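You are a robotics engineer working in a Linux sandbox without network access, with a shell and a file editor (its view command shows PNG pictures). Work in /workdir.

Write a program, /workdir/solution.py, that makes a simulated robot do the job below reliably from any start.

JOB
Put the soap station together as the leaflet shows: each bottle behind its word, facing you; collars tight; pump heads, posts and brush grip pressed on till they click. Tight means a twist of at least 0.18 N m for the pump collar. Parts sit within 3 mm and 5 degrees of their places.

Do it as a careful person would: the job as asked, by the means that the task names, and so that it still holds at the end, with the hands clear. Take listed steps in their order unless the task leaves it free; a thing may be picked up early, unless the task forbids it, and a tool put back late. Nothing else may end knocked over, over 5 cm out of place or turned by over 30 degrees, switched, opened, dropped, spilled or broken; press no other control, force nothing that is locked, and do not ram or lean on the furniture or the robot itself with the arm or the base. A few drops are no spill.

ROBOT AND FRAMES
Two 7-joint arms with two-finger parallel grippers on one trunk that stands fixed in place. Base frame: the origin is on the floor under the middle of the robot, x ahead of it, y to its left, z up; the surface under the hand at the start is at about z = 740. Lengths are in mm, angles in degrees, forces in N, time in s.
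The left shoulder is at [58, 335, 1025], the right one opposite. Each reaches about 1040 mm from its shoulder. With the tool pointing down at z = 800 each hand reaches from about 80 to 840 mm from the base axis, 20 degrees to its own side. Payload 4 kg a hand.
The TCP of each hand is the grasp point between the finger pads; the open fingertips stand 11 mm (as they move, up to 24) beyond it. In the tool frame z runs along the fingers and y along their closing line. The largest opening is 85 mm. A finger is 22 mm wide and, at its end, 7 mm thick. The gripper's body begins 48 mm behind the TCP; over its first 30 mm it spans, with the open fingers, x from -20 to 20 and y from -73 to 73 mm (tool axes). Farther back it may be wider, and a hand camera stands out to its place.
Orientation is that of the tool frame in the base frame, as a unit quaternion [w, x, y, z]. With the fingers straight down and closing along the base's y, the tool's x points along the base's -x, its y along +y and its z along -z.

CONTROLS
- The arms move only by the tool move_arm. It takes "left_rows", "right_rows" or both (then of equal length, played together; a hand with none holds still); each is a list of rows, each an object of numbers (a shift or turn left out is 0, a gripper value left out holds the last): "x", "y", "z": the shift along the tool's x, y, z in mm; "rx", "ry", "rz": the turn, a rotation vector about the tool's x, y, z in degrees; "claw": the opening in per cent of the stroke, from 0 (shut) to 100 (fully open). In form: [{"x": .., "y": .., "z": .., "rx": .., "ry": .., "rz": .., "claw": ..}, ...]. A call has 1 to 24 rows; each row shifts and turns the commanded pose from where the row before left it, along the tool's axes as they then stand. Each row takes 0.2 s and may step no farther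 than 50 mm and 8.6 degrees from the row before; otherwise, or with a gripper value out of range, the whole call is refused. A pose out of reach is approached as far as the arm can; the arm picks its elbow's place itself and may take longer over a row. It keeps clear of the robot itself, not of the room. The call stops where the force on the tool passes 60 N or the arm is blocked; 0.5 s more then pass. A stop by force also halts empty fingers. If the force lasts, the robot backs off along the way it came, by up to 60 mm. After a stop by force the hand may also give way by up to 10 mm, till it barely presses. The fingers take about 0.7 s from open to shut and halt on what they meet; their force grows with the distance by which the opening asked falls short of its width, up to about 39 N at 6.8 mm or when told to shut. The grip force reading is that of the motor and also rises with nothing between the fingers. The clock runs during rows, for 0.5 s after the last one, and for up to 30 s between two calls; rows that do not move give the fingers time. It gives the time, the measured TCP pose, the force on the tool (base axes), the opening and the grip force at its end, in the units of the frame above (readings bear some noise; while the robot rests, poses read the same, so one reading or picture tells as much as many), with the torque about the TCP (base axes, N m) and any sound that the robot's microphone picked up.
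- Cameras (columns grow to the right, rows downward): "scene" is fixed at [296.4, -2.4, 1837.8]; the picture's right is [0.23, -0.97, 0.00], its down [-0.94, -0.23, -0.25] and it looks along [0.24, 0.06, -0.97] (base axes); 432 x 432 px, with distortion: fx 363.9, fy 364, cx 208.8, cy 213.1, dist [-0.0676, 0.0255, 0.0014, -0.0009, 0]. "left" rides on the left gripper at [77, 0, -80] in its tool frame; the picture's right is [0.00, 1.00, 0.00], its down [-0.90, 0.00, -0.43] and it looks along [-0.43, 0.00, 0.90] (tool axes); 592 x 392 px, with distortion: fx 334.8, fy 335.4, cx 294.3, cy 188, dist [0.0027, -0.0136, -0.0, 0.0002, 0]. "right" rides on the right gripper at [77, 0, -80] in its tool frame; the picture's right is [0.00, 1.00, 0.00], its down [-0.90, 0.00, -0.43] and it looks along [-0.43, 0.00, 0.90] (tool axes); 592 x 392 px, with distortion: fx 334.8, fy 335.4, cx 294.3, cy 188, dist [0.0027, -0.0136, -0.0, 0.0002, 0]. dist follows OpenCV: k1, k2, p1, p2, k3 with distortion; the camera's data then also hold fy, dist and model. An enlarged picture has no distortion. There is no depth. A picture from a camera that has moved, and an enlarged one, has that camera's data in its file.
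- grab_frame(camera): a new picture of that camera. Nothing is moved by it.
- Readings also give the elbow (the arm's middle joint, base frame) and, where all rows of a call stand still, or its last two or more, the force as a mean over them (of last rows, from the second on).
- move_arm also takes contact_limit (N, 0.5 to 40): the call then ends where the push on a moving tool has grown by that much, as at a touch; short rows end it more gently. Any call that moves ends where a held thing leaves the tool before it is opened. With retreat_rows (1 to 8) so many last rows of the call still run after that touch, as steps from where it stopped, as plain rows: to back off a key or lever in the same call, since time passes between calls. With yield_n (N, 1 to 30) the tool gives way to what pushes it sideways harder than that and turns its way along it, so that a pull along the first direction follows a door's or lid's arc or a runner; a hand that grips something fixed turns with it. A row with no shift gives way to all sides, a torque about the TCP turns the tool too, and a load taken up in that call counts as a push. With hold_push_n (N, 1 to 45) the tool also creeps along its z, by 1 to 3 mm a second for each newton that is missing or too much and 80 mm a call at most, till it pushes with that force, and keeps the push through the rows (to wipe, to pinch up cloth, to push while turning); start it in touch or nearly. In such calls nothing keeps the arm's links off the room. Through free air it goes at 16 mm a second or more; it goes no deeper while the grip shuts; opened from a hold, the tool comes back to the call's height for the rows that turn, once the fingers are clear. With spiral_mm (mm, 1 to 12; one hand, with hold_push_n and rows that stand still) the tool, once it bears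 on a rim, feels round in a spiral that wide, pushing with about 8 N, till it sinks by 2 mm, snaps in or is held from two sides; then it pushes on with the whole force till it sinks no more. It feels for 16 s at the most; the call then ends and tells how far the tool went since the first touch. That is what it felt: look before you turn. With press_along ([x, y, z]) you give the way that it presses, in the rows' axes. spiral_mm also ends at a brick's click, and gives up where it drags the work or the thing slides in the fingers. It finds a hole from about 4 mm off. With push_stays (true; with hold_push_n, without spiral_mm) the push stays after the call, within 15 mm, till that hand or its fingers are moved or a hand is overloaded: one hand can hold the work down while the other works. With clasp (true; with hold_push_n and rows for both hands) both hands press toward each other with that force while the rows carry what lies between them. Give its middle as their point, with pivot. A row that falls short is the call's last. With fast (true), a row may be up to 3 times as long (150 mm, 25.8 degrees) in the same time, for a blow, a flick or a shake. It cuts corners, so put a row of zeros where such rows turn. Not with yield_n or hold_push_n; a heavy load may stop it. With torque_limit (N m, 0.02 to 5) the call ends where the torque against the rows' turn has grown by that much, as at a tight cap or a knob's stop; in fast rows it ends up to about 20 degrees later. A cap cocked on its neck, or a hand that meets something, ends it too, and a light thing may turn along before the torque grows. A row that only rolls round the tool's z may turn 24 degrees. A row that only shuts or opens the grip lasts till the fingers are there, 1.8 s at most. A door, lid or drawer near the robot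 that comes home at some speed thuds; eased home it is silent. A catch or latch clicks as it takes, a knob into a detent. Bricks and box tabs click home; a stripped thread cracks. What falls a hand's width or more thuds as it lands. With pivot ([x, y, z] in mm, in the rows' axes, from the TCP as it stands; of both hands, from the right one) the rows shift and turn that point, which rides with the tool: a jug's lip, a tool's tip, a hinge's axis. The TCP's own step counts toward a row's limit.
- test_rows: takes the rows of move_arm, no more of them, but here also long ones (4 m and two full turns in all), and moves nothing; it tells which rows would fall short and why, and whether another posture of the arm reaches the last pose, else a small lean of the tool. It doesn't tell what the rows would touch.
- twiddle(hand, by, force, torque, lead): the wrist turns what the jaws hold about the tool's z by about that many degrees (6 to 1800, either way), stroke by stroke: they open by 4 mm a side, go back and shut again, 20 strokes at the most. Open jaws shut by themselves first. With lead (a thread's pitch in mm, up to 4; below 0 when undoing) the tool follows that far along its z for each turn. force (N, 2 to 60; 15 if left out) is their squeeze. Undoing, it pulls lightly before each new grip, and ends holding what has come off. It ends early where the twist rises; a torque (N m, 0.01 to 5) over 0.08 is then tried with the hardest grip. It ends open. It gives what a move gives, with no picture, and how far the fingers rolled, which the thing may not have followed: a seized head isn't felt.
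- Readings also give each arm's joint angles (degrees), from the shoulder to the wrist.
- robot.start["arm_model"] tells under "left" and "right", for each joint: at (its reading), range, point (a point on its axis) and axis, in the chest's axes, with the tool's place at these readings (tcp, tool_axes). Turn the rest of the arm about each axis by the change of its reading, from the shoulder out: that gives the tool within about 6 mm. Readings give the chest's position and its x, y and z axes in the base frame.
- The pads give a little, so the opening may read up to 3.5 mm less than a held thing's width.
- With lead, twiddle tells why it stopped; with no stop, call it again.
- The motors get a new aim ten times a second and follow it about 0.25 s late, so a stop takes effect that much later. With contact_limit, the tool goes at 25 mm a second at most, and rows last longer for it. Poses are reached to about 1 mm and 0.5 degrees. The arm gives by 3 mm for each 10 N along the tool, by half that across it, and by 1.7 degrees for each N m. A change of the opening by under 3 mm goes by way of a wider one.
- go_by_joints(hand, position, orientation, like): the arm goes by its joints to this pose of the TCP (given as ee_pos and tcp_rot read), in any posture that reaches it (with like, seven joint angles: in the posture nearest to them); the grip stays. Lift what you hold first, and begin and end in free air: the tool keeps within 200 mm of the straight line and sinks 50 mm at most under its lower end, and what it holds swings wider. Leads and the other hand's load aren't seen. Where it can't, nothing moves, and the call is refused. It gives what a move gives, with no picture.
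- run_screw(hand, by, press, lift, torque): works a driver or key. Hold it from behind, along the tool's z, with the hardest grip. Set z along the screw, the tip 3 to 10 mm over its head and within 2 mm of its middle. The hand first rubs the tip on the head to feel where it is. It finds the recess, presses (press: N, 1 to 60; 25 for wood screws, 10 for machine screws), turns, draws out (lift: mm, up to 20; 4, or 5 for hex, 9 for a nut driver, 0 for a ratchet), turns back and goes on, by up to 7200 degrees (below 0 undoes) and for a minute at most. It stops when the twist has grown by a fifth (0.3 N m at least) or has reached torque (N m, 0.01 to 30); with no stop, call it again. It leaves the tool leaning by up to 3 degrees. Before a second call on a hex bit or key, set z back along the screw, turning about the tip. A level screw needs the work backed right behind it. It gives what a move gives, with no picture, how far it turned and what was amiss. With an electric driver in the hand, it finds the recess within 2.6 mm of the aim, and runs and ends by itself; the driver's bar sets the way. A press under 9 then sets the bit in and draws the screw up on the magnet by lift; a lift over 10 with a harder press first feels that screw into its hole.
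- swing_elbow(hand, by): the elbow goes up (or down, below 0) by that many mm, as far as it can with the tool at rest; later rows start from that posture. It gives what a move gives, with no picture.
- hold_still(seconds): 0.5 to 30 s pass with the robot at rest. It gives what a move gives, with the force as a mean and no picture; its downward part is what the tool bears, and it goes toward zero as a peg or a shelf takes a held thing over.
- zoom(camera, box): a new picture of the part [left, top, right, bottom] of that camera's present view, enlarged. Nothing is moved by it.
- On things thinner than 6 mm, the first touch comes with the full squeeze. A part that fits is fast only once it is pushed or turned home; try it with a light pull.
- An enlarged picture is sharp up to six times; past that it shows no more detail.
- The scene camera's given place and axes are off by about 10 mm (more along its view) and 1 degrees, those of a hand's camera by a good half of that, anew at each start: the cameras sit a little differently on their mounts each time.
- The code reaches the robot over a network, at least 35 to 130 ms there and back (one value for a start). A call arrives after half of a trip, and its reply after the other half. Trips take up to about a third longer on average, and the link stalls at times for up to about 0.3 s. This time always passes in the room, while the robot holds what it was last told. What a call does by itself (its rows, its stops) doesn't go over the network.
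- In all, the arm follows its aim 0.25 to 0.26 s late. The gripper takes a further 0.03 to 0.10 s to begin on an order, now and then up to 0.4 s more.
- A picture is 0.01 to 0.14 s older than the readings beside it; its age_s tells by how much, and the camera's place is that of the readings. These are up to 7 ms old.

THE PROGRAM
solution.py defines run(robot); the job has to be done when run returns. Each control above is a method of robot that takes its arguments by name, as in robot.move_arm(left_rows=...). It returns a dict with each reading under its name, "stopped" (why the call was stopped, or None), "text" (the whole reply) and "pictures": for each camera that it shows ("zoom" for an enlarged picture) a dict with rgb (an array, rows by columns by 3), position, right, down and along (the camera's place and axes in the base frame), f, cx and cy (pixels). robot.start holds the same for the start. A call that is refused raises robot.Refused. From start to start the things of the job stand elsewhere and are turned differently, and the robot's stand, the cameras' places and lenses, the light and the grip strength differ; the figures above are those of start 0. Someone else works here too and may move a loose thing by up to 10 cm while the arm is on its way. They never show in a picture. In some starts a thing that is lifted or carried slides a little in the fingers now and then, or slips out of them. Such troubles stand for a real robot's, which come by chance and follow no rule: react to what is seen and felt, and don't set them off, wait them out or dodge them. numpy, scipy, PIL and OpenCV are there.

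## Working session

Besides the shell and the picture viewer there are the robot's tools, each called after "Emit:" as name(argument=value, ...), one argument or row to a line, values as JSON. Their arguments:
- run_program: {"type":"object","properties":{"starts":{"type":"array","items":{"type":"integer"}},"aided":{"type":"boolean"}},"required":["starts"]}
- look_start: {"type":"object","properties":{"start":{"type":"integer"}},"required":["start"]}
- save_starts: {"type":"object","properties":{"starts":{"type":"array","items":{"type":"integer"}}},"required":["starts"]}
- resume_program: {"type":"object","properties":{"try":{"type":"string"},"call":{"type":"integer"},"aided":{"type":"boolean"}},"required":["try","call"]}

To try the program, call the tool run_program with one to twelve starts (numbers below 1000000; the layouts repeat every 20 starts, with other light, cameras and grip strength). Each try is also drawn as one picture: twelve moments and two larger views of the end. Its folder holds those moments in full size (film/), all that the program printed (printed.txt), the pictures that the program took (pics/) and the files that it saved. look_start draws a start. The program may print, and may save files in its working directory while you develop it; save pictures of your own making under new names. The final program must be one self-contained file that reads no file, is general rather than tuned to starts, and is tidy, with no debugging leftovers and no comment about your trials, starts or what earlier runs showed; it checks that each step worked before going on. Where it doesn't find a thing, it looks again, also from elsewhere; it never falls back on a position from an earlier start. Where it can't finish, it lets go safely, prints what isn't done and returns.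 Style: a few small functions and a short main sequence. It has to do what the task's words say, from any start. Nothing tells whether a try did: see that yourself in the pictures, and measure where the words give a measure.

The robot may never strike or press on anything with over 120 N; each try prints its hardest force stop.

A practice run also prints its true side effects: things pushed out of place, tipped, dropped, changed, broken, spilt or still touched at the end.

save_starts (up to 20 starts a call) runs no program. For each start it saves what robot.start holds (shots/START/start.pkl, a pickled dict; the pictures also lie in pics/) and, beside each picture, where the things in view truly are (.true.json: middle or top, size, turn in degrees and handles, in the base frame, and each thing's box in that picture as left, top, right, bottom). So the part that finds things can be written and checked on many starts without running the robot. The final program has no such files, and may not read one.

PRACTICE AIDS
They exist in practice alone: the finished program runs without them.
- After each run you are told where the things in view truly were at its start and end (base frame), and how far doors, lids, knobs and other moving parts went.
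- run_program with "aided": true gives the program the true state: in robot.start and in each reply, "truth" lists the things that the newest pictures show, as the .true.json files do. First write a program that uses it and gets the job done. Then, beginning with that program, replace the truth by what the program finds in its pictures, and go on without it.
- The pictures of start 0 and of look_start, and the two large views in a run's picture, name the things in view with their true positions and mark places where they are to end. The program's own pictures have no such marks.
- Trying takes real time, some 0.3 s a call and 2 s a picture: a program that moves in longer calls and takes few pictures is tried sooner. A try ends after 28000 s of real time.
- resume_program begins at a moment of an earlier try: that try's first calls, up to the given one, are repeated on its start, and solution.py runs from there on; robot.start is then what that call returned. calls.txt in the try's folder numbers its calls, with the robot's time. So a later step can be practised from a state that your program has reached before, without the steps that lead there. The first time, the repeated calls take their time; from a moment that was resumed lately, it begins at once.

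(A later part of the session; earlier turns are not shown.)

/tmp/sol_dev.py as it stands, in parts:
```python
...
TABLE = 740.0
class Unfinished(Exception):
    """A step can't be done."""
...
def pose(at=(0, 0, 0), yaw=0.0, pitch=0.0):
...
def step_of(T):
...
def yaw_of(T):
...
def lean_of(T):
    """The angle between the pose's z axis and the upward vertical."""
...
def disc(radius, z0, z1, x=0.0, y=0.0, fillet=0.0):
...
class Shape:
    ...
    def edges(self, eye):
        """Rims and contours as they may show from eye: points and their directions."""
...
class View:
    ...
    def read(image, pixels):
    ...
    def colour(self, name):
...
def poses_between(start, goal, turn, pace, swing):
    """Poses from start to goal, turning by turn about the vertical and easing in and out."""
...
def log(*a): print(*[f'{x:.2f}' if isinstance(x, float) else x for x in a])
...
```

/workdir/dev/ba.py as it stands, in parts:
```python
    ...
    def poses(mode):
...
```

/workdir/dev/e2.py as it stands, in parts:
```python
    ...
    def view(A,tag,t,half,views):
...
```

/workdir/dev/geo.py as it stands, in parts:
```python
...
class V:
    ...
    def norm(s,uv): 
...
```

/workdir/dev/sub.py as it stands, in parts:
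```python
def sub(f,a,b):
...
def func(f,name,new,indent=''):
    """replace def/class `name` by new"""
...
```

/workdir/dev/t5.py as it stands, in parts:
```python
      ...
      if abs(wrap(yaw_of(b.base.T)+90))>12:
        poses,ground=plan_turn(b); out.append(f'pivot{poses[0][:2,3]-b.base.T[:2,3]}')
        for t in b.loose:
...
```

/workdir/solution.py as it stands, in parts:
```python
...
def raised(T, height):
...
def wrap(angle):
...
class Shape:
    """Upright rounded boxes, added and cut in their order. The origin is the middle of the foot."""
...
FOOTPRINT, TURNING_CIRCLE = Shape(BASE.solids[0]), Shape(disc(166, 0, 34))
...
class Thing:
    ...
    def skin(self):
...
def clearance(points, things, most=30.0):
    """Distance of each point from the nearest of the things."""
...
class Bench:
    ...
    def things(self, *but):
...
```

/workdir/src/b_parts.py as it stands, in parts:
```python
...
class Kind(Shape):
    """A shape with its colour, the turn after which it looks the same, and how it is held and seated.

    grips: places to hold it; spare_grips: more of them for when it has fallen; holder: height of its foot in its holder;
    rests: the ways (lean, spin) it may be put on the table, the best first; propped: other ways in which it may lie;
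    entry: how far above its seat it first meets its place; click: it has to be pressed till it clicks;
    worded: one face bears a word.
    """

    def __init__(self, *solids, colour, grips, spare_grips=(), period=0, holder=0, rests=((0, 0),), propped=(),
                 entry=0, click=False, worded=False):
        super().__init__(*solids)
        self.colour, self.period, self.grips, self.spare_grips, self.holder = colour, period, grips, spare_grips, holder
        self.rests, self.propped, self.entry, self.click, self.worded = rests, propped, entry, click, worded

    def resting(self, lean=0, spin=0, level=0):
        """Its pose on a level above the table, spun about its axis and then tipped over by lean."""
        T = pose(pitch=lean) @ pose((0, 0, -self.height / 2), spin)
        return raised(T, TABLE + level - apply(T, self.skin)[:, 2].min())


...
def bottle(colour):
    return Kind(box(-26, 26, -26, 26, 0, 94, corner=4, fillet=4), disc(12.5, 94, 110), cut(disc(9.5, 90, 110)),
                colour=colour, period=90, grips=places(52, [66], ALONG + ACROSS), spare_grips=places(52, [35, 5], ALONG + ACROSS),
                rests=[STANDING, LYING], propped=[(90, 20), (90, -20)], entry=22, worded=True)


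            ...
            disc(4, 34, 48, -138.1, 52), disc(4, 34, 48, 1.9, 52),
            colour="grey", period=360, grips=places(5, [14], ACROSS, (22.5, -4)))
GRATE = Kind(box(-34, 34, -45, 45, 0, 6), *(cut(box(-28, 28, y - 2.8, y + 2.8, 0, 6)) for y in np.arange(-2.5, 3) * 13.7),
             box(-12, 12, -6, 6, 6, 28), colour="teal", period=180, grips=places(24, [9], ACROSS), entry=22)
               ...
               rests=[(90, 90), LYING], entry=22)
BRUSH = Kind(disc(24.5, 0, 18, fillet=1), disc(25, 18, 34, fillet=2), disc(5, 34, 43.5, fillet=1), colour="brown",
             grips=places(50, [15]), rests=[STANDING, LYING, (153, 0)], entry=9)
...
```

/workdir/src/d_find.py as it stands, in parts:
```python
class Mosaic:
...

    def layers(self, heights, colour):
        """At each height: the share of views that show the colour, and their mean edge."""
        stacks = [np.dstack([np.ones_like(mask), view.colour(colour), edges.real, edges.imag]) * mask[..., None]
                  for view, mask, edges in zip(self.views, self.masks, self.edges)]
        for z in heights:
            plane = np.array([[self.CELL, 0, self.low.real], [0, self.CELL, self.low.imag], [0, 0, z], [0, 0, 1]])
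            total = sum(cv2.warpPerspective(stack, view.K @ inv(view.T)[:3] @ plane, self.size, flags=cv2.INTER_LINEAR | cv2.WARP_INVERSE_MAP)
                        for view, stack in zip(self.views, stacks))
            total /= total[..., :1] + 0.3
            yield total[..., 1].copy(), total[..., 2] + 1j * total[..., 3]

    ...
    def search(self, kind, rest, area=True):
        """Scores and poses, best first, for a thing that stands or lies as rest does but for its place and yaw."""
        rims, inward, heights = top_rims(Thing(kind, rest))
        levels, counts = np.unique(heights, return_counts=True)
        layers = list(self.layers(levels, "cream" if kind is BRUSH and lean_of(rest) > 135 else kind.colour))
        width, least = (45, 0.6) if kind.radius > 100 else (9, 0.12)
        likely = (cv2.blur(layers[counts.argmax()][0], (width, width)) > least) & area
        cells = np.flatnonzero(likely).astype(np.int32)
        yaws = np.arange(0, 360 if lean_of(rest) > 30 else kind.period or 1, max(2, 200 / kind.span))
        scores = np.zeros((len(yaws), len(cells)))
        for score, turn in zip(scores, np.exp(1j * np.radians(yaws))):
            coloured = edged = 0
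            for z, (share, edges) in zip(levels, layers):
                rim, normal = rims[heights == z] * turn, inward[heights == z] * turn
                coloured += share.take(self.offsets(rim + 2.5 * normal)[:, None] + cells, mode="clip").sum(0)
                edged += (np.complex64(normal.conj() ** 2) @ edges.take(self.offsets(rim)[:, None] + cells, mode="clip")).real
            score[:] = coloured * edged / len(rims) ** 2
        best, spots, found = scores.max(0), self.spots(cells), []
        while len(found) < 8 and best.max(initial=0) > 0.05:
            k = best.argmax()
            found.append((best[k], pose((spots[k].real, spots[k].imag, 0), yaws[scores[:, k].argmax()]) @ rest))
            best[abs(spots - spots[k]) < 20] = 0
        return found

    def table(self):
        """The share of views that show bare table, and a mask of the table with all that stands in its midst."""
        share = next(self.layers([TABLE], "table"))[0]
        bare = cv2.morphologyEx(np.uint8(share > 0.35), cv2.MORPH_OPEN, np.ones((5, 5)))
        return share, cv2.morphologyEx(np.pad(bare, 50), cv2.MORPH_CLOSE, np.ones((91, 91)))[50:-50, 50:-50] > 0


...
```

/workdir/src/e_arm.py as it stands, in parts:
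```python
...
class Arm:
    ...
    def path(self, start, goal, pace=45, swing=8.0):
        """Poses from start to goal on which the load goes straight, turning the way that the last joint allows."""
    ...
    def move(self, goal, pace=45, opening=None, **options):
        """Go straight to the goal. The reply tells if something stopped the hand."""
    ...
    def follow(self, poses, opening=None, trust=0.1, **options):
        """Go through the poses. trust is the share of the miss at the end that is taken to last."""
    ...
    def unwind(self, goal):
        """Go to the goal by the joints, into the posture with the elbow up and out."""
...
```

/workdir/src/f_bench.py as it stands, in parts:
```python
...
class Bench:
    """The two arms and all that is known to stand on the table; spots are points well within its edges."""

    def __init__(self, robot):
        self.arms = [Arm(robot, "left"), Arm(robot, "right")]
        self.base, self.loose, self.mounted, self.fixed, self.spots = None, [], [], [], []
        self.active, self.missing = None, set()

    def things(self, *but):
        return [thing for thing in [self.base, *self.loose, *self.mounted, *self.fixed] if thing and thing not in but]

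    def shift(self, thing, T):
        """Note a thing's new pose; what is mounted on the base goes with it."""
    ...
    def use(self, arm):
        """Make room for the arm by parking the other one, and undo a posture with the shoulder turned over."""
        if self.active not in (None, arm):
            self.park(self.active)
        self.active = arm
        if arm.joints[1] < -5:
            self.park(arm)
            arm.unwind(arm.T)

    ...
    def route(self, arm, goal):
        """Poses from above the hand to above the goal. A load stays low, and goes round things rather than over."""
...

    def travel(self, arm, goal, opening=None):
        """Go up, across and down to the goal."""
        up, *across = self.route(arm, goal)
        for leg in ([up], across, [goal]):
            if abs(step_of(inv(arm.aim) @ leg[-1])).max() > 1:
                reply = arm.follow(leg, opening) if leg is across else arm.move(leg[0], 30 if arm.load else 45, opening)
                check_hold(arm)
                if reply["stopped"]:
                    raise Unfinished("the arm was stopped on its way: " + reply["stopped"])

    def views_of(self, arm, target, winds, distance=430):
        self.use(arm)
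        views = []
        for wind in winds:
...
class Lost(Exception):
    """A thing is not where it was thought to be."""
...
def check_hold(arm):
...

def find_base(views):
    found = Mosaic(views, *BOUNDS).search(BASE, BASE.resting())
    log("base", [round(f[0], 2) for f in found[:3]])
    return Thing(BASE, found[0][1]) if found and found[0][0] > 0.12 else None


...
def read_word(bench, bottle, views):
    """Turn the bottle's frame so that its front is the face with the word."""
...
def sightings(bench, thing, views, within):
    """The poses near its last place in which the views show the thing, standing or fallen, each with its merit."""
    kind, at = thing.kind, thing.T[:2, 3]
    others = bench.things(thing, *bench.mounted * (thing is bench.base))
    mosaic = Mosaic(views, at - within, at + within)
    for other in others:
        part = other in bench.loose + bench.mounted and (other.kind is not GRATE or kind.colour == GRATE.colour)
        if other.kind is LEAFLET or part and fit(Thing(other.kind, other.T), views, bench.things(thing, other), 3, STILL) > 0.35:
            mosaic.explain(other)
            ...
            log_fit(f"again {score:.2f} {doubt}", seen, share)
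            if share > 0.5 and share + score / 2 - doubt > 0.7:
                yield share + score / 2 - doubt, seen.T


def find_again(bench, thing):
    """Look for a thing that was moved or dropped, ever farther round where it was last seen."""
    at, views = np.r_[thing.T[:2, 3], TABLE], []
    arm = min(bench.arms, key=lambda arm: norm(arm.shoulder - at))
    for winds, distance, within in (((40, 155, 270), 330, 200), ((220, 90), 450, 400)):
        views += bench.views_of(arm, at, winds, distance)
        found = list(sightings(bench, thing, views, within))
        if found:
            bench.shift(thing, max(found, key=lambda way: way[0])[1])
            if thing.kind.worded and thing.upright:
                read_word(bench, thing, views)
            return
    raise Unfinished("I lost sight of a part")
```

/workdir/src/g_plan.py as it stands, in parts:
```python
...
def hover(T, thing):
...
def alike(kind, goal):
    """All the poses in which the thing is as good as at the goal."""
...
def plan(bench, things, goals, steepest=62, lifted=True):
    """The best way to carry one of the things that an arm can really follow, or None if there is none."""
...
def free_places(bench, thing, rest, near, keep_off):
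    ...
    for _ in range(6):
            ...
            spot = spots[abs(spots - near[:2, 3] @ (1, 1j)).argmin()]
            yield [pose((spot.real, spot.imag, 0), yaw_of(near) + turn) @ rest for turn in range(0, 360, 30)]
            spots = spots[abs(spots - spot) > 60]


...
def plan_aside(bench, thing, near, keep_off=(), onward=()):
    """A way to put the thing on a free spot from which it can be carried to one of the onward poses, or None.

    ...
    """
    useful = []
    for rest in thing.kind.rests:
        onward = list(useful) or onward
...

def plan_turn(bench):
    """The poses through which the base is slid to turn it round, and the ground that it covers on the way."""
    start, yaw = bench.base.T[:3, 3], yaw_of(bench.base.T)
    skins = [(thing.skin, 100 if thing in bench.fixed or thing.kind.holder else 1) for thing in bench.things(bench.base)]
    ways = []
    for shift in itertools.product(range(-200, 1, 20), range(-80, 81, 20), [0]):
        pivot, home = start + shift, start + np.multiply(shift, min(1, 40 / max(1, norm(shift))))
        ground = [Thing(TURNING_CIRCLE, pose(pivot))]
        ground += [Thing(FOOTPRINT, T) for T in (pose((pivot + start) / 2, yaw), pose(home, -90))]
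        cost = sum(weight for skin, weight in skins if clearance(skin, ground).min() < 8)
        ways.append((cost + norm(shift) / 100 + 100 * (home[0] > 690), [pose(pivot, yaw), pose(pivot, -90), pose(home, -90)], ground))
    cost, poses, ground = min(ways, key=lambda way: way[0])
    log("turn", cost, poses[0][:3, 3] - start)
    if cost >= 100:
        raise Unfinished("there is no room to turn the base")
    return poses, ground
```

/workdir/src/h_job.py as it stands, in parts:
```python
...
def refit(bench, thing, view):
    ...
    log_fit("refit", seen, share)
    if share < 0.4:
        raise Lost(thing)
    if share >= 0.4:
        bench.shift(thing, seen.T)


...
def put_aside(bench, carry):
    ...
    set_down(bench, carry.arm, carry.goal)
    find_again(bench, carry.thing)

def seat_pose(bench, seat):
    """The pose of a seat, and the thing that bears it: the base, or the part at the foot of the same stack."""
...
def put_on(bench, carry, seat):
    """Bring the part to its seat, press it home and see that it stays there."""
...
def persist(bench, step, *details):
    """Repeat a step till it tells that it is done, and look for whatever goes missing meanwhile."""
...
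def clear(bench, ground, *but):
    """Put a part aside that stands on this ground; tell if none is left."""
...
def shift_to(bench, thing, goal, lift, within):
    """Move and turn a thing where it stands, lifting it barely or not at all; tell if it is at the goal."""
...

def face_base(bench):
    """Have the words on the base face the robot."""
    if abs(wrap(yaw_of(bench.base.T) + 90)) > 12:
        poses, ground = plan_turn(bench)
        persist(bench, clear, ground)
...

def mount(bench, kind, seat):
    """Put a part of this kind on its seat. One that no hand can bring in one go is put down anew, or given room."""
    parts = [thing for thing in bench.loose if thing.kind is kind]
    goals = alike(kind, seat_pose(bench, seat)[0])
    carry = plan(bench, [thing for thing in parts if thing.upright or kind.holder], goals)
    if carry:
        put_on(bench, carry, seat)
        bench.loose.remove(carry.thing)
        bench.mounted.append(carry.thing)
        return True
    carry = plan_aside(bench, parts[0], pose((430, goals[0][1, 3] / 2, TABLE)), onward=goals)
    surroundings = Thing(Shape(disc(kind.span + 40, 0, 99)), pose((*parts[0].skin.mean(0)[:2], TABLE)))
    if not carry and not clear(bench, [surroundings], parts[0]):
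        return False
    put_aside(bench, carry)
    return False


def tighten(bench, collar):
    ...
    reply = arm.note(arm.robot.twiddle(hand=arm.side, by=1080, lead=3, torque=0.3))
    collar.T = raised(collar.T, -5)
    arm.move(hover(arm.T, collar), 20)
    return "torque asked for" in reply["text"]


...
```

```bash
cd /workdir && python - <<'E'
import sys; sys.path.insert(0,'dev')
from sub import *
sub('d_find.py','''        layers = list(self.layers(levels, "cream" if kind is BRUSH and lean_of(rest) > 135 else kind.colour))
''','''        layers = list(self.layers(levels, kind.colours if lean_of(rest) > 30 else kind.colours[:1]))
''')
sub('d_find.py','def layers(self, heights, colour):','def layers(self, heights, colours):')
sub('d_find.py','the share of views that show the colour,','the share of views that show one of the colours,')
sub('d_find.py','view.colour(colour), edges.real','np.max([view.colour(name) for name in colours], axis=0), edges.real')
sub('d_find.py','self.layers([TABLE], "table")','self.layers([TABLE], ["table"])')
s=open('src/b_parts.py').read()
s=s.replace('disc(5, 34, 43.5, fillet=1), colour="brown"','disc(5, 34, 43.5, fillet=1), colours="brown cream"')
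s=s.replace('colour="','colours="').replace('colour=colour','colours=colour').replace('*solids, colour, grips','*solids, colours, grips')
s=s.replace('''        self.colour, self.period, self.grips, self.spare_grips, self.holder = colour, period, grips, spare_grips, holder
''','''        self.colours, self.period, self.holder = colours.split(), period, holder
        self.grips, self.spare_grips = grips, spare_grips
''').replace('A shape with its colour, the turn','A shape with its colours from the top down, the turn')
open('src/b_parts.py','w').write(s)
sub('f_bench.py','kind.colour == GRATE.colour','kind.colours == GRATE.colours')
sub('f_bench.py','''            if share > 0.5 and share + score / 2 - doubt > 0.7:
''','''            if share > 0.5:
''')
func('f_bench.py','find_again','''
def find_again(bench, thing):
    """Look for a thing that was moved or dropped, ever farther round where it was last seen."""
    at, views, found = np.r_[thing.T[:2, 3], TABLE], [], []
    arm = min(bench.arms, key=lambda arm: norm(arm.shoulder - at))
    for winds, distance, within, enough in (((40, 155, 270), 330, 200, 0.7), ((220, 90), 450, 400, 0.55)):
        views += bench.views_of(arm, at, winds, distance)
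        found += sightings(bench, thing, views, within)
        merit, T = max(found, key=lambda way: way[0], default=(0, None))
        if merit > enough:
            bench.shift(thing, T)
            if thing.kind.worded and thing.upright:
                read_word(bench, thing, views)
            return
    raise Unfinished("I lost sight of a part")
''')
sub('h_job.py','''    if share < 0.4:
        raise Lost(thing)
    if share >= 0.4:
        bench.shift(thing, seen.T)
''','''    if share < 0.3:
        raise Lost(thing)
    if not np.isnan(share):
        bench.shift(thing, seen.T)
''')
sub('f_bench.py','''        self.active, self.missing = None, set()
''','''        self.active, self.missing, self.dead_ends = None, set(), []
''')
sub('f_bench.py','''    """The two arms and all that is known to stand on the table; spots are points well within its edges."""
''','''    """The two arms and all that is known to stand on the table.

    spots are points well within the table's edges, and dead_ends the poses from which a part had to be put down anew.
    """
''')
sub('f_bench.py','''undo a posture with the shoulder turned over."""''','''undo a posture with the elbow turned over or sunk."""''')
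sub('f_bench.py','if arm.joints[1] < -5:','if not -5 < arm.joints[1] < 85:')
sub('g_plan.py','''            yield [pose((spot.real, spot.imag, 0), yaw_of(near) + turn) @ rest for turn in range(0, 360, 30)]
''','''            poses = [pose((spot.real, spot.imag, 0), yaw_of(near) + turn) @ rest for turn in range(0, 360, 30)]
            yield [T for T in poses if all(norm(step_of(inv(end) @ T) / np.repeat((50, 20), 3)) > 1 for end in bench.dead_ends)]
''')
sub('g_plan.py','''    useful = []
''','''    bench.dead_ends.append(thing.T)
    useful = []
''')
func('f_bench.py','travel','''
    def travel(self, arm, goal, opening=None):
        """Go up, across and down to the goal."""
        up, *across = self.route(arm, goal)
        for leg in ([up], across, [goal]):
            if abs(step_of(inv(arm.aim) @ leg[-1])).max() > 1:
                reply = arm.follow(leg, opening) if leg is across else arm.move(leg[0], 30 if arm.load else 45, opening)
                check_hold(arm)
                if reply["stopped"]:
                    raise Unfinished("the arm was stopped on its way: " + reply["stopped"])
            if leg[0] is up and up[2, 3] - arm.T[2, 3] > 15:
                arm.unwind(up)
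''','    ')
E
grep -n "def follow" -A12 src/e_arm.py; grep -n "def thinned" -A10 src/e_arm.py
```

```text
117:    def follow(self, poses, opening=None, trust=0.1, **options):
118-        """Go through the poses. trust is the share of the miss at the end that is taken to last."""
119-        rows, goal = rows_through([self.aim, *poses]), poses[-1]
120-        if opening is not None:
121-            rows[0]["claw"] = min(100.0, opening / 0.85)
122-        reply, arrived = self.play(rows, **options)
123-        log("   move", goal[:3, 3], "err", step_of(inv(goal) @ self.T))
124-        if arrived:
125-            self.aim = goal @ nudge(step_of(inv(goal) @ self.T).clip(-2, 2) * trust)
126-        return reply
127-
128-    def settle(self, goal):
129-        """Go to a goal close by as exactly as the arm can; tell if it is in reach."""
24:def thinned(poses, pace):
25-    """As few of the poses as keep each step within pace and 8 degrees."""
26-    kept = poses[:1]
27-    for T, following in zip(poses[1:], poses[2:]):
28-        step = step_of(inv(kept[-1]) @ following)
29-        if norm(step[:3]) > pace or norm(step[3:]) > 8:
30-            kept.append(T)
31-    return kept + poses[-1:]
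32-
33-
34-def rows_through(poses):
```

```bash
cd /workdir && python - <<'E'
import sys; sys.path.insert(0,'dev')
from sub import *
func('f_bench.py','travel','''
    def travel(self, arm, goal, opening=None):
        """Go up, across and down to the goal. An arm that can't rise in its present posture takes another."""
        up, *across = self.route(arm, goal)
        pace = 30 if arm.load else 45
        go(arm, arm.path(arm.aim, up, pace), opening)
        if up[2, 3] - arm.T[2, 3] > 15:
            arm.unwind(up)
        go(arm, poses_between(arm.aim, across[0], 0, 45, 8) + across[1:], opening)
        go(arm, arm.path(arm.aim, goal, pace), opening)
''','    ')
sub('f_bench.py','''def find_base(views):''','''def go(arm, poses, opening):
    """Follow the poses through free air, and see that nothing is met or lost on the way."""
    if abs(step_of(inv(arm.aim) @ poses[-1])).max() > 1:
        stopped = arm.follow(poses, opening)["stopped"]
        check_hold(arm)
        if stopped:
            raise Unfinished("the arm was stopped on its way: " + stopped)


def find_base(views):''')
E
./build.sh; python dev/lint.py; grep -n "colour" dev/*.py | head; python dev/t7.py 026_start200:215:232:BRUSH 026_start206:177:213:BRUSH 021_start105:190:210:BRUSH 021_start107:218:247:BRUSH 2>&1 | cut -c1-200
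```

```text
1487 solution.py
dev/t2.py:2:# colour statistics on the top faces
200 BRUSH true [413.0, -32.0, 765.0] 89 10s | 0.80 [ 1. -1. -0.] 90 | 0.52 [5. 6. 2.] 88
206 BRUSH true [444.0, -120.0, 761.0] 153 8s | 1.03 [0. 2. 1.] 153
105 BRUSH true [450.0, -365.0, 761.0] 153 8s | 1.01 [-1.  1.  1.] 153 | 0.50 [-10.  12.  -4.] 157
107 BRUSH true [474.0, -66.0, 761.0] 153 11s | 1.02 [1. 0. 1.] 153 | 0.60 [137. 236.   1.] 153
```

```bash
cd /workdir; mkdir -p keep/src_027 && cp src/* keep/src_027/
```

```text
(no output)
```

Emit:
run_program(
  starts=[203,204,209,213,216,219],
  aided=true,
)

```text
start 203: the program ran to its end; ended at 950 s after 456 calls; force stops 0; side effects: none; picture: runs/027_start203/film.png
truly, at the start (base frame, mm): soap station base middle [549.0, 114.0, 764.0], turned 79.0 degrees; white soap bottle middle [441.0, 507.0, 795.0], turned -60.0 degrees; pump insert middle [646.0, 444.0, 810.0], turned 88.0 degrees; teal soap bottle middle [523.0, 335.0, 795.0], turned -93.0 degrees; pump insert middle [644.0, 384.0, 810.0], turned 88.0 degrees; sponge divider middle [519.0, -108.0, 783.0], turned -92.0 degrees; sponge grate middle [391.0, -362.0, 754.0], turned 156.0 degrees; brush head middle [404.0, 57.0, 762.0], turned -113.0 degrees; cloth rail middle [355.0, -183.0, 746.0], turned -107.0 degrees; pump collar middle [551.0, 414.0, 749.0], turned 73.0 degrees; pump head middle [376.0, 465.0, 749.0], turned -2.0 degrees; rail post middle [517.0, -168.0, 811.0], turned 88.0 degrees; pump collar middle [381.0, -17.0, 749.0], turned 129.0 degrees; pump head middle [339.0, 366.0, 749.0], turned 160.0 degrees; rail post middle [515.0, -221.0, 811.0], turned 88.0 degrees; brush grip middle [388.0, 177.0, 756.0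], turned -166.0 degrees
truly, at the end (base frame, mm): soap station base middle [550.0, 115.0, 764.0], turned -90.0 degrees; white soap bottle middle [537.0, 63.0, 807.0], turned -88.0 degrees; teal soap bottle middle [538.0, -3.0, 807.0], turned -89.0 degrees; sponge divider middle [537.0, 175.0, 783.0], turned -90.0 degrees; sponge grate middle [537.0, 131.0, 766.0], turned 90.0 degrees; brush head middle [537.0, 219.0, 774.0], turned -81.0 degrees; cloth rail middle [602.0, 182.0, 885.0], turned -90.0 degrees; pump collar middle [537.0, 63.0, 858.0], turned 16.0 degrees; pump head middle [523.0, -4.0, 894.0], turned -90.0 degrees; rail post middle [602.0, 253.0, 833.0], turned 137.0 degrees; pump collar middle [538.0, -3.0, 858.0], turned 129.0 degrees; pump head middle [523.0, 62.0, 894.0], turned -90.0 degrees; rail post middle [602.0, 113.0, 833.0], turned 138.0 degrees; brush grip middle [537.0, 219.0, 802.0], turned 172.0 degrees; pizza box lid flap middle [505.0, -603.0, 741.0], turned to 0.0 degrees (shut 90.0, open 0.0); pizza box left lid wing middle [399.0, -711.0, 741.0], turned to 0.0 degrees (shut 90.0, open 0.0)
truly, parts that move: pizza box lid flap turns from 90 (shut) to 0 (open) degrees: 0 at the start, 0 to 0 on the way, 0 at the end; pizza box left lid wing turns from 90 (shut) to 0 (open) degrees: 0 at the start, 0 to 0 on the way, 0 at the end

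start 204: the program ran to its end; ended at 885 s after 422 calls; force stops 0; side effects: none; picture: runs/027_start204/film.png
truly, at the start (base frame, mm): soap station base middle [532.0, -63.0, 764.0], turned 91.0 degrees; white soap bottle middle [446.0, 358.0, 795.0], turned -51.0 degrees; pump insert middle [521.0, 208.0, 810.0], turned 88.0 degrees; teal soap bottle middle [418.0, 156.0, 795.0], turned -10.0 degrees; pump insert middle [518.0, 148.0, 810.0], turned 88.0 degrees; sponge divider middle [599.0, -302.0, 783.0], turned -83.0 degrees; sponge grate middle [544.0, -569.0, 754.0], turned 120.0 degrees; brush head middle [364.0, -226.0, 762.0], turned 153.0 degrees; cloth rail middle [308.0, -383.0, 746.0], turned -85.0 degrees; pump collar middle [314.0, 10.0, 749.0], turned 49.0 degrees; pump head middle [362.0, -72.0, 749.0], turned -95.0 degrees; rail post middle [607.0, -361.0, 811.0], turned 97.0 degrees; pump collar middle [310.0, 352.0, 749.0], turned 42.0 degrees; pump head middle [389.0, 37.0, 749.0], turned 61.0 degrees; rail post middle [613.0, -414.0, 811.0], turned 97.0 degrees; brush grip middle [378.0, -350.0, 756.0], turned 74.0 degrees
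truly, at the end (base frame, mm): soap station base middle [531.0, -104.0, 764.0], turned -90.0 degrees; white soap bottle middle [519.0, -157.0, 807.0], turned -90.0 degrees; pump insert middle [518.0, -157.0, 836.0], turned 52.0 degrees; teal soap bottle middle [518.0, -223.0, 807.0], turned -90.0 degrees; pump insert middle [519.0, -224.0, 836.0], turned 59.0 degrees; sponge divider middle [519.0, -45.0, 783.0], turned -90.0 degrees; sponge grate middle [519.0, -89.0, 766.0], turned 90.0 degrees; brush head middle [520.0, 1.0, 774.0], turned 162.0 degrees; cloth rail middle [583.0, -37.0, 885.0], turned -90.0 degrees; pump collar middle [518.0, -223.0, 858.0], turned 5.0 degrees; pump head middle [504.0, -224.0, 894.0], turned -91.0 degrees; rail post middle [583.0, 34.0, 833.0], turned 148.0 degrees; pump collar middle [519.0, -157.0, 858.0], turned 0.0 degrees; pump head middle [504.0, -157.0, 894.0], turned -90.0 degrees; rail post middle [583.0, -106.0, 833.0], turned 126.0 degrees; brush grip middle [520.0, 1.0, 802.0], turned 119.0 degrees
truly, parts that move: pizza box lid flap turns from 90 (shut) to 0 (open) degrees: 0 at the start, 0 to 0 on the way, 0 at the end; pizza box lid turns from 90 (shut) to 0 (open) degrees: 0 at the start, 0 to 0 on the way, 0 at the end

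start 209: the program ran to its end; ended at 1261 s after 613 calls; force stops 0; side effects: none; picture: runs/027_start209/film.png
truly, at the start (base frame, mm): soap station base middle [475.0, -22.0, 764.0], turned 177.0 degrees; white soap bottle middle [323.0, 365.0, 795.0], turned -178.0 degrees; pump insert middle [610.0, 188.0, 810.0], turned 89.0 degrees; teal soap bottle middle [498.0, 114.0, 795.0], turned 41.0 degrees; pump insert middle [609.0, 128.0, 810.0], turned 89.0 degrees; sponge divider middle [521.0, -319.0, 783.0], turned -100.0 degrees; sponge grate middle [366.0, -437.0, 754.0], turned 121.0 degrees; brush head middle [504.0, -152.0, 762.0], turned 120.0 degrees; cloth rail middle [297.0, -286.0, 746.0], turned -74.0 degrees; pump collar middle [418.0, 261.0, 749.0], turned -74.0 degrees; pump head middle [297.0, 156.0, 749.0], turned -133.0 degrees; rail post middle [510.0, -378.0, 811.0], turned 80.0 degrees; pump collar middle [286.0, -54.0, 749.0], turned 4.0 degrees; pump head middle [388.0, -155.0, 749.0], turned -163.0 degrees; rail post middle [500.0, -430.0, 811.0], turned 80.0 degrees; brush grip middle [393.0, -263.0, 756.0], turned 154.0 degrees
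truly, at the end (base frame, mm): soap station base middle [477.0, -62.0, 764.0], turned -90.0 degrees; white soap bottle middle [464.0, -115.0, 807.0], turned -89.0 degrees; teal soap bottle middle [464.0, -180.0, 807.0], turned -90.0 degrees; sponge divider middle [464.0, -3.0, 783.0], turned -90.0 degrees; sponge grate middle [464.0, -47.0, 766.0], turned 90.0 degrees; brush head middle [465.0, 43.0, 774.0], turned 133.0 degrees; cloth rail middle [529.0, 6.0, 885.0], turned -90.0 degrees; pump collar middle [464.0, -115.0, 858.0], turned -114.0 degrees; pump head middle [450.0, -181.0, 894.0], turned -89.0 degrees; rail post middle [529.0, 76.0, 833.0], turned 129.0 degrees; pump collar middle [464.0, -180.0, 858.0], turned -45.0 degrees; pump head middle [449.0, -115.0, 894.0], turned -90.0 degrees; rail post middle [529.0, -64.0, 833.0], turned 126.0 degrees; brush grip middle [465.0, 43.0, 802.0], turned -178.0 degrees; post holder middle [510.0, -375.0, 753.0], turned -100.0 degrees; pizza box lid flap middle [455.0, -803.0, 741.0], turned to 0.0 degrees (shut 90.0, open 0.0)
truly, parts that move: pizza box lid flap turns from 90 (shut) to 0 (open) degrees: 0 at the start, 0 to 0 on the way, 0 at the end

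start 213: the program ran to its end; ended at 1022 s after 475 calls; force stops 0; side effects: none; picture: runs/027_start213/film.png
truly, at the start (base frame, mm): soap station base middle [562.0, -42.0, 764.0], turned 93.0 degrees; white soap bottle middle [438.0, 310.0, 795.0], turned 111.0 degrees; pump insert middle [596.0, 254.0, 810.0], turned 76.0 degrees; teal soap bottle middle [381.0, 153.0, 795.0], turned -54.0 degrees; pump insert middle [582.0, 196.0, 810.0], turned 76.0 degrees; sponge divider middle [594.0, -313.0, 783.0], turned -88.0 degrees; sponge grate middle [427.0, -470.0, 754.0], turned -179.0 degrees; brush head middle [321.0, -254.0, 762.0], turned 106.0 degrees; cloth rail middle [328.0, -456.0, 746.0], turned -108.0 degrees; pump collar middle [535.0, 348.0, 749.0], turned -15.0 degrees; pump head middle [426.0, -80.0, 749.0], turned -2.0 degrees; rail post middle [596.0, -372.0, 811.0], turned 92.0 degrees; pump collar middle [290.0, 276.0, 749.0], turned 174.0 degrees; pump head middle [307.0, -158.0, 749.0], turned -74.0 degrees; rail post middle [597.0, -425.0, 811.0], turned 92.0 degrees; brush grip middle [431.0, -166.0, 756.0], turned 162.0 degrees
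truly, at the end (base frame, mm): soap station base middle [522.0, -40.0, 764.0], turned -90.0 degrees; white soap bottle middle [510.0, -92.0, 807.0], turned -90.0 degrees; pump insert middle [510.0, -93.0, 836.0], turned 30.0 degrees; teal soap bottle middle [510.0, -158.0, 807.0], turned -90.0 degrees; pump insert middle [510.0, -158.0, 836.0], turned 47.0 degrees; sponge divider middle [509.0, 19.0, 783.0], turned -90.0 degrees; sponge grate middle [509.0, -24.0, 766.0], turned -90.0 degrees; brush head middle [509.0, 63.0, 774.0], turned 140.0 degrees; cloth rail middle [573.0, 28.0, 885.0], turned -90.0 degrees; pump collar middle [510.0, -158.0, 858.0], turned -76.0 degrees; pump head middle [496.0, -93.0, 894.0], turned -89.0 degrees; rail post middle [574.0, 98.0, 833.0], turned 160.0 degrees; pump collar middle [510.0, -92.0, 858.0], turned 111.0 degrees; pump head middle [496.0, -158.0, 894.0], turned -90.0 degrees; rail post middle [574.0, -42.0, 833.0], turned 140.0 degrees; brush grip middle [509.0, 63.0, 802.0], turned -169.0 degrees

start 216: the program ran to its end; ended at 1230 s after 565 calls; force stops 0; side effects: none; picture: runs/027_start216/film.png
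truly, at the start (base frame, mm): soap station base middle [636.0, 0.0, 764.0], turned 91.0 degrees; white soap bottle middle [581.0, 454.0, 795.0], turned -107.0 degrees; pump insert middle [674.0, 316.0, 810.0], turned 90.0 degrees; teal soap bottle middle [521.0, 204.0, 795.0], turned 104.0 degrees; pump insert middle [674.0, 256.0, 810.0], turned 90.0 degrees; sponge divider middle [663.0, -242.0, 783.0], turned -93.0 degrees; sponge grate middle [446.0, -432.0, 754.0], turned 133.0 degrees; brush head middle [529.0, -287.0, 762.0], turned -180.0 degrees; cloth rail middle [419.0, -187.0, 746.0], turned -99.0 degrees; pump collar middle [464.0, 438.0, 749.0], turned -107.0 degrees; pump head middle [491.0, -91.0, 749.0], turned 36.0 degrees; rail post middle [660.0, -302.0, 811.0], turned 87.0 degrees; pump collar middle [440.0, 242.0, 749.0], turned 101.0 degrees; pump head middle [395.0, -27.0, 749.0], turned 11.0 degrees; rail post middle [657.0, -355.0, 811.0], turned 87.0 degrees; brush grip middle [488.0, 6.0, 756.0], turned -120.0 degrees
truly, at the end (base frame, mm): soap station base middle [596.0, 2.0, 764.0], turned -89.0 degrees; white soap bottle middle [584.0, -50.0, 807.0], turned -88.0 degrees; teal soap bottle middle [585.0, -117.0, 807.0], turned -89.0 degrees; sponge divider middle [581.0, 61.0, 783.0], turned -89.0 degrees; sponge grate middle [582.0, 18.0, 766.0], turned 91.0 degrees; brush head middle [581.0, 106.0, 774.0], turned -154.0 degrees; cloth rail middle [647.0, 70.0, 885.0], turned -89.0 degrees; pump collar middle [585.0, -117.0, 858.0], turned -170.0 degrees; pump head middle [570.0, -117.0, 894.0], turned -89.0 degrees; rail post middle [648.0, 1.0, 833.0], turned 118.0 degrees; pump collar middle [584.0, -50.0, 858.0], turned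 61.0 degrees; pump head middle [570.0, -50.0, 894.0], turned -90.0 degrees; rail post middle [646.0, 140.0, 833.0], turned 121.0 degrees; brush grip middle [581.0, 106.0, 802.0], turned -114.0 degrees; pizza box lid flap middle [555.0, -703.0, 741.0], turned to 0.0 degrees (shut 90.0, open 0.0); pizza box lid middle [555.0, -814.0, 741.0], turned to 0.0 degrees (shut 90.0, open 0.0)
truly, parts that move: pizza box lid flap turns from 90 (shut) to 0 (open) degrees: 0 at the start, 0 to 0 on the way, 0 at the end; pizza box lid turns from 90 (shut) to 0 (open) degrees: 0 at the start, 0 to 0 on the way, 0 at the end

start 219: the program ran to its end; ended at 1109 s after 524 calls; force stops 0; side effects: none; picture: runs/027_start219/film.png
truly, at the start (base frame, mm): soap station base middle [723.0, 35.0, 764.0], turned 90.0 degrees; white soap bottle middle [718.0, 430.0, 795.0], turned -86.0 degrees; pump insert middle [742.0, 308.0, 810.0], turned 89.0 degrees; teal soap bottle middle [513.0, 166.0, 795.0], turned 69.0 degrees; pump insert middle [741.0, 248.0, 810.0], turned 89.0 degrees; sponge divider middle [716.0, -192.0, 783.0], turned -70.0 degrees; sponge grate middle [501.0, -107.0, 754.0], turned -170.0 degrees; brush head middle [573.0, -223.0, 762.0], turned 169.0 degrees; cloth rail middle [410.0, -183.0, 746.0], turned 90.0 degrees; pump collar middle [603.0, 269.0, 749.0], turned 161.0 degrees; pump head middle [596.0, 339.0, 749.0], turned -61.0 degrees; rail post middle [737.0, -249.0, 811.0], turned 110.0 degrees; pump collar middle [595.0, 132.0, 749.0], turned 152.0 degrees; pump head middle [512.0, 26.0, 749.0], turned -41.0 degrees; rail post middle [755.0, -298.0, 811.0], turned 110.0 degrees; brush grip middle [512.0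, -347.0, 756.0], turned -157.0 degrees
truly, at the end (base frame, mm): soap station base middle [684.0, 22.0, 764.0], turned -90.0 degrees; white soap bottle middle [671.0, -30.0, 807.0], turned -91.0 degrees; pump insert middle [672.0, -30.0, 836.0], turned 66.0 degrees; teal soap bottle middle [671.0, -95.0, 807.0], turned -90.0 degrees; sponge divider middle [672.0, 83.0, 783.0], turned -90.0 degrees; sponge grate middle [672.0, 39.0, 766.0], turned 90.0 degrees; brush head middle [673.0, 129.0, 774.0], turned 162.0 degrees; cloth rail middle [736.0, 91.0, 885.0], turned 90.0 degrees; pump collar middle [671.0, -30.0, 858.0], turned 139.0 degrees; pump head middle [657.0, -30.0, 894.0], turned -90.0 degrees; rail post middle [737.0, 160.0, 833.0], turned 136.0 degrees; pump collar middle [671.0, -95.0, 858.0], turned -175.0 degrees; pump head middle [657.0, -95.0, 894.0], turned -90.0 degrees; rail post middle [736.0, 20.0, 833.0], turned 139.0 degrees; brush grip middle [673.0, 129.0, 802.0], turned -127.0 degrees; pizza box lid flap middle [605.0, -703.0, 741.0], turned to 0.0 degrees (shut 90.0, open 0.0)
truly, parts that move: pizza box lid flap turns from 90 (shut) to 0 (open) degrees: 0 at the start, 0 to 0 on the way, 0 at the end
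```

```bash
cd /workdir && cat > dev/ev.sh <<'E'
#!/bin/bash
# events of a run: ev.sh 027
for d in runs/$1_start*; do echo "== ${d#*start} $(head -c 300 $d/printed.txt) $(grep ' spout ' $d/log.txt | awk '{printf "%s(%s) ",$3,$4}')"; K='LOST|SLID|left the|touch [5-9]|touch 1[0-9]|out of reach' python dev/lg.py ${d#runs/} | sed -e 's/F \[.*\] w/w/' -e "s/; the commanded.*//" | cut -c1-110 | head -${2:-10} | tr '\n' '|'; echo; done
E
chmod +x dev/ev.sh; dev/ev.sh 027 14
```

```text
== 203  0.00(0.68) 1.00(0.64) 
314 LOST BRUSH|
== 204  1.50(0.69) 0.50(0.70) 

== 209  1.50(0.36) 0.50(0.66) 
332 LOST BASE|643 l [391.2 -63.2 928. ] w 0.30 ['the held thing left the tool|643 LOST INSERT|
== 213  0.50(0.60) 2.00(0.55) 
238 LOST BASE|
== 216  0.50(0.68) -0.50(0.66) 

== 219  1.50(0.60) 0.50(0.68) 
```

View /workdir/runs/027_start209/film.png

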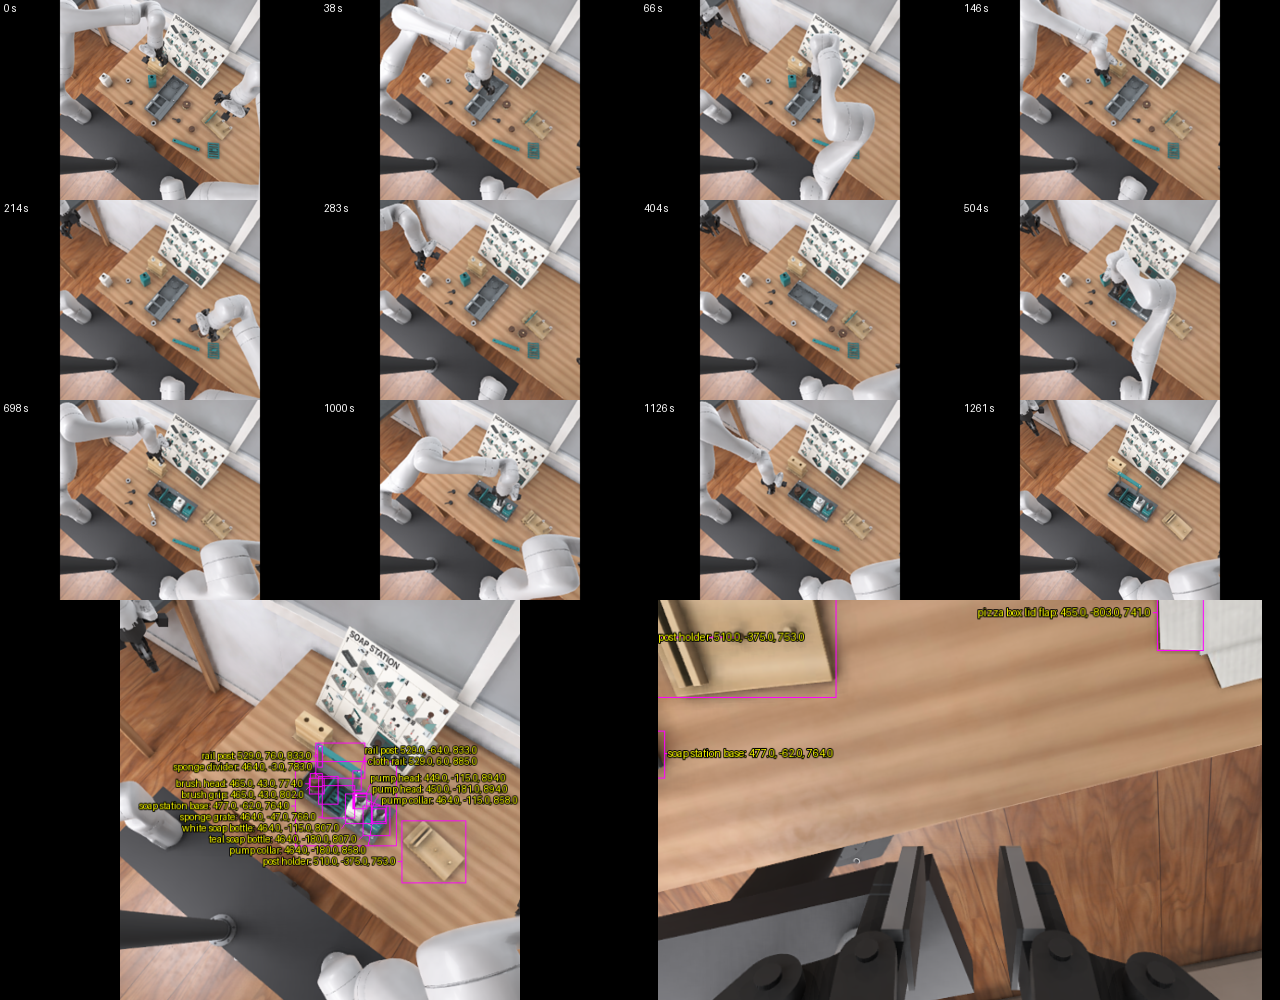

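```bash
cd /workdir && V=1 python dev/lg.py 027_start209 315 333 | grep -vE 'again|picture|test' | cut -c1-170 | tail -14; echo; V=1 python dev/lg.py 027_start213 215 239 | grep -vE 'again|picture|test' | cut -c1-170 | tail -16
```

```text
326 move [452.8 -76.7 777. ] err [-1.2 -0.6 -1.4 -0.1 -0.1 -0.2]
327 l [453.3 -75.8 779. ] F [0.1 -0.2 0.5] w 14.60 j [24 59 -43 78 42 59 17]
329 l [452.5 -75.3 824.3] F [0.2 0.3 0.4] w 14.60 j [23 56 -46 77 41 64 18]
329 move [453.1 -76.2 823.4] err [-0.9 0.6 -1. -0. 0.1 -0.1]
329 FIT refit BASE 0.67 [475. -81.4 764. ] yaw 177.7 tilt 0.0 | off [-1. -0.4 0. ] true yaw 178.00 tilt 0
329 PLAN BASE left 0.24 tilts 0 0 winds 134.16 227.05 to [470.9 -105. 777.9] 0.00
330 l [451.6 -78.2 909.5] F [-0.4 -0.5 0.1] w 20.60 j [24 50 -48 70 36 75 22]
330 move [453.1 -76.3 910. ] err [2. 1.4 0.5 -0. 0.1 -0.1]
332 l [452.2 -74.5 821.4] F [0.1 -0.7 0.3] w 20.60 j [23 56 -45 77 41 64 19]
332 move [452.6 -76.5 822. ] err [-2. 0.5 0.6 -0.2 -0.1 -0. ]
332 FIT refit BASE 0.09 [475.2 -80.4 764. ] yaw 177.3 tilt 0.0 | off [-20.8 -74.4 0. ] true yaw 164.00 tilt 0
332 LOST BASE
333 l [454. -75.3 924.8] F [0. 0.2 -0.5] w 20.60 j [23 49 -48 69 35 76 23]
333 move [453. -76.1 924.2] err [-0.8 -1. -0.6 -0.1 0.1 -0. ]

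216 l [328.5 52. 968.5] F [0.3 0.3 0.5] w 85.50 j [41 16 -6 104 2 61 -86]
216 move [327.6 51.8 970.2] err [0.9 0.4 1.7 -0.1 -0. 0.1]
216 PLAN BASE left 0.12 tilts 0 0 winds 218.35 220.59 to [525.2 -18.9 777.9] 0.00
236 l [566.2 -19.8 924. ] F [0.3 -0.9 -0.2] w 20.70 j [30 48 -10 56 8 77 -42]
236 move [565.2 -18.9 924.8] err [0.9 0.9 0.8 0.3 -0.1 -0.1]
238 l [567.3 -19.4 822.7] F [0.4 0.1 0.5] w 20.70 j [30 54 -10 64 10 63 -44]
238 move [565.2 -18.9 822. ] err [2. 0.6 -0.7 0.3 0.1 -0.1]
238 FIT refit BASE 0.14 [563. -40.5 764. ] yaw 93.8 tilt 0.0 | off [-39. 8.5 0. ] true yaw 91.00 tilt 0
238 LOST BASE
239 l [566.9 -19.7 929.4] F [-0.1 0.5 0.2] w 20.70 j [30 48 -11 56 8 77 -43]
239 move [565.6 -18.8 931.1] err [1.3 1. 1.7 0.2 0.2 -0.1]
```

```bash
cd /workdir && python - <<'E'
import sys; sys.path.insert(0,'dev')
from sub import *
func('g_plan.py','plan_turn','''
def plan_turn(bench):
    """Where the base is to be turned round, where it is to stand then, and the ground that it covers on the way."""
    start, yaw = bench.base.T[:3, 3], yaw_of(bench.base.T)
    skins = [(thing.skin, 100 if thing in bench.fixed or thing.kind.holder else 1) for thing in bench.things(bench.base)]
    ways = []
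    for shift in itertools.product(range(-200, 1, 20), range(-80, 81, 20), [0]):
        pivot, home = start + shift, start + np.multiply(shift, min(1, 40 / max(1, norm(shift))))
        ground = [Thing(TURNING_CIRCLE, pose(pivot))]
        ground += [Thing(FOOTPRINT, T) for T in (pose((pivot + start) / 2, yaw), pose(home, -90))]
        cost = sum(weight for skin, weight in skins if clearance(skin, ground).min() < 8)
        ways.append((cost + norm(shift) / 100 + 100 * (home[0] > 690), pivot, home, ground))
    cost, pivot, home, ground = min(ways, key=lambda way: way[0])
    log("turn", cost, pivot - start)
    if cost >= 100:
        raise Unfinished("there is no room to turn the base")
    return pivot, home, ground
''')
func('h_job.py','face_base','''
def turn_base(bench, pivot, home):
    """Make the next move of three: slide the base to the pivot, turn it there, slide it home; tell if it is home."""
    base, yaw = bench.base, yaw_of(bench.base.T)
    if abs(wrap(yaw + 90)) < 4:
        return shift_to(bench, base, pose(home, -90), 6, 4)
    if shift_to(bench, base, pose(pivot, yaw), 6, 4):
        shift_to(bench, base, pose(pivot, -90), 6, 4)
    return False


def face_base(bench):
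    """Have the words on the base face the robot."""
    if abs(wrap(yaw_of(bench.base.T) + 90)) > 12:
        pivot, home, ground = plan_turn(bench)
        persist(bench, clear, ground)
        persist(bench, turn_base, pivot, home)
''')
sub('h_job.py','''    collar.T = raised(collar.T, -5)
    arm.move(hover(arm.T, collar), 20)
    return "torque asked for" in reply["text"]
''','''    tight = "torque asked for" in reply["text"]
    collar.T = raised(collar.T, -5 * tight)
    arm.move(hover(arm.T, collar), 20)
    return tight
''')
func('h_job.py','mount','''
def mount(bench, kind, seat):
    """Put a part of this kind on its seat. One that no hand can bring in one go is put down anew, or given room."""
    parts = [thing for thing in bench.loose if thing.kind is kind]
    goals = alike(kind, seat_pose(bench, seat)[0])
    carry = plan(bench, [thing for thing in parts if thing.upright or kind.holder], goals)
    if carry:
        put_on(bench, carry, seat)
        bench.loose.remove(carry.thing)
        bench.mounted.append(carry.thing)
        return True
    carry = plan_aside(bench, parts[0], pose((430, goals[0][1, 3] / 2, TABLE)), onward=goals)
    surroundings = Thing(Shape(disc(kind.span + 40, 0, 99)), pose((*parts[0].skin.mean(0)[:2], TABLE)))
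    nothing_left_to_clear = carry or clear(bench, [surroundings], parts[0])
    if nothing_left_to_clear:
        put_aside(bench, carry)
    return False
''') if 0 else None
s=open('dev/t5.py').read()
s=s.replace("poses,ground=plan_turn(b);","pivot,home,ground=plan_turn(b); poses=[pose(pivot,yaw_of(b.base.T)),pose(pivot,-90),pose(home,-90)];")
open('dev/t5.py','w').write(s)
E
cat > final.sh <<'E'
#!/bin/bash
# the program without the development log
cd /workdir; cat src/[a-y]_*.py | grep -vE '^\s*log(_\w+)?\(' > solution.py; wc -l solution.py
E
chmod +x final.sh; ./final.sh; python dev/lint.py; cat dev/lint.py; awk 'length>120' solution.py | wc -l; awk 'length>130' solution.py | wc -l; grep -n "log" solution.py
```

```text
1440 solution.py
# tiny undefined-name / unused-name check
import ast,builtins,sys,collections
t=ast.parse(open(sys.argv[1] if len(sys.argv)>1 else '/workdir/solution.py').read())
top=set(dir(builtins))
for n in t.body:
    if isinstance(n,(ast.FunctionDef,ast.ClassDef)): top.add(n.name)
    elif isinstance(n,(ast.Import,ast.ImportFrom)): top|={(a.asname or a.name).split('.')[0] for a in n.names}
    else: top|={x.id for x in ast.walk(n) if isinstance(x,ast.Name) and isinstance(x.ctx,ast.Store)}
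used=collections.Counter([x.id for x in ast.walk(t) if isinstance(x,ast.Name) and isinstance(x.ctx,ast.Load)]+[x.attr for x in ast.walk(t) if isinstance(x,ast.Attribute) and isinstance(x.ctx,ast.Load)])
def check(f):
    st={x.id for x in ast.walk(f) if isinstance(x,ast.Name) and isinstance(x.ctx,ast.Store)}
    loc=st|{x.arg for x in ast.walk(f) if isinstance(x,ast.arg)}|{x.name for x in ast.walk(f) if isinstance(x,(ast.FunctionDef,ast.ExceptHandler))}
    ld={x.id for x in ast.walk(f) if isinstance(x,ast.Name) and isinstance(x.ctx,ast.Load)}
    if ld-loc-top: print('undefined',f.name,ld-loc-top)
    un=(st|{x.arg for x in ast.walk(f) if isinstance(x,ast.arg)})-ld-{'_','self'}
    if un: print('unused',f.name,un)
    if not used[f.name] and not f.name.startswith('__') and f.name!='run': print('never called',f.name)
for n in t.body:
    if isinstance(n,ast.FunctionDef): check(n)
    if isinstance(n,ast.ClassDef):
        for m in n.body:
            if isinstance(m,ast.FunctionDef): check(m)
37
4
339:# Ranges of log(R/G), log(G/B) and log(G), each counted from the table's own colour.
365:        self.image = np.log(cv2.GaussianBlur(rgb, (0, 0), 0.7).clip(0) + 20)
368:        red, green, blue = np.log(cv2.GaussianBlur(rgb, (0, 0), 1).clip(0) + 4).transpose(2, 0, 1)
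557:        bare = cv2.morphologyEx(np.uint8(share > 0.35), cv2.MORPH_OPEN, np.ones((5, 5)))
558:        return share, cv2.morphologyEx(np.pad(bare, 50), cv2.MORPH_CLOSE, np.ones((91, 91)))[50:-50, 50:-50] > 0Traceback (most recent call last):
  File "/workdir/dev/lint.py", line 3, in <module>
    t=ast.parse(open(sys.argv[1] if len(sys.argv)>1 else '/workdir/solution.py').read())
    return compile(source, filename, mode, flags,
                   _feature_version=feature_version, optimize=optimize)
  File "<unknown>", line 881
    return all(share > 0.4 for share in shares)
    ^^^^^^
IndentationError: expected an indented block after 'for' statement on line 880
```

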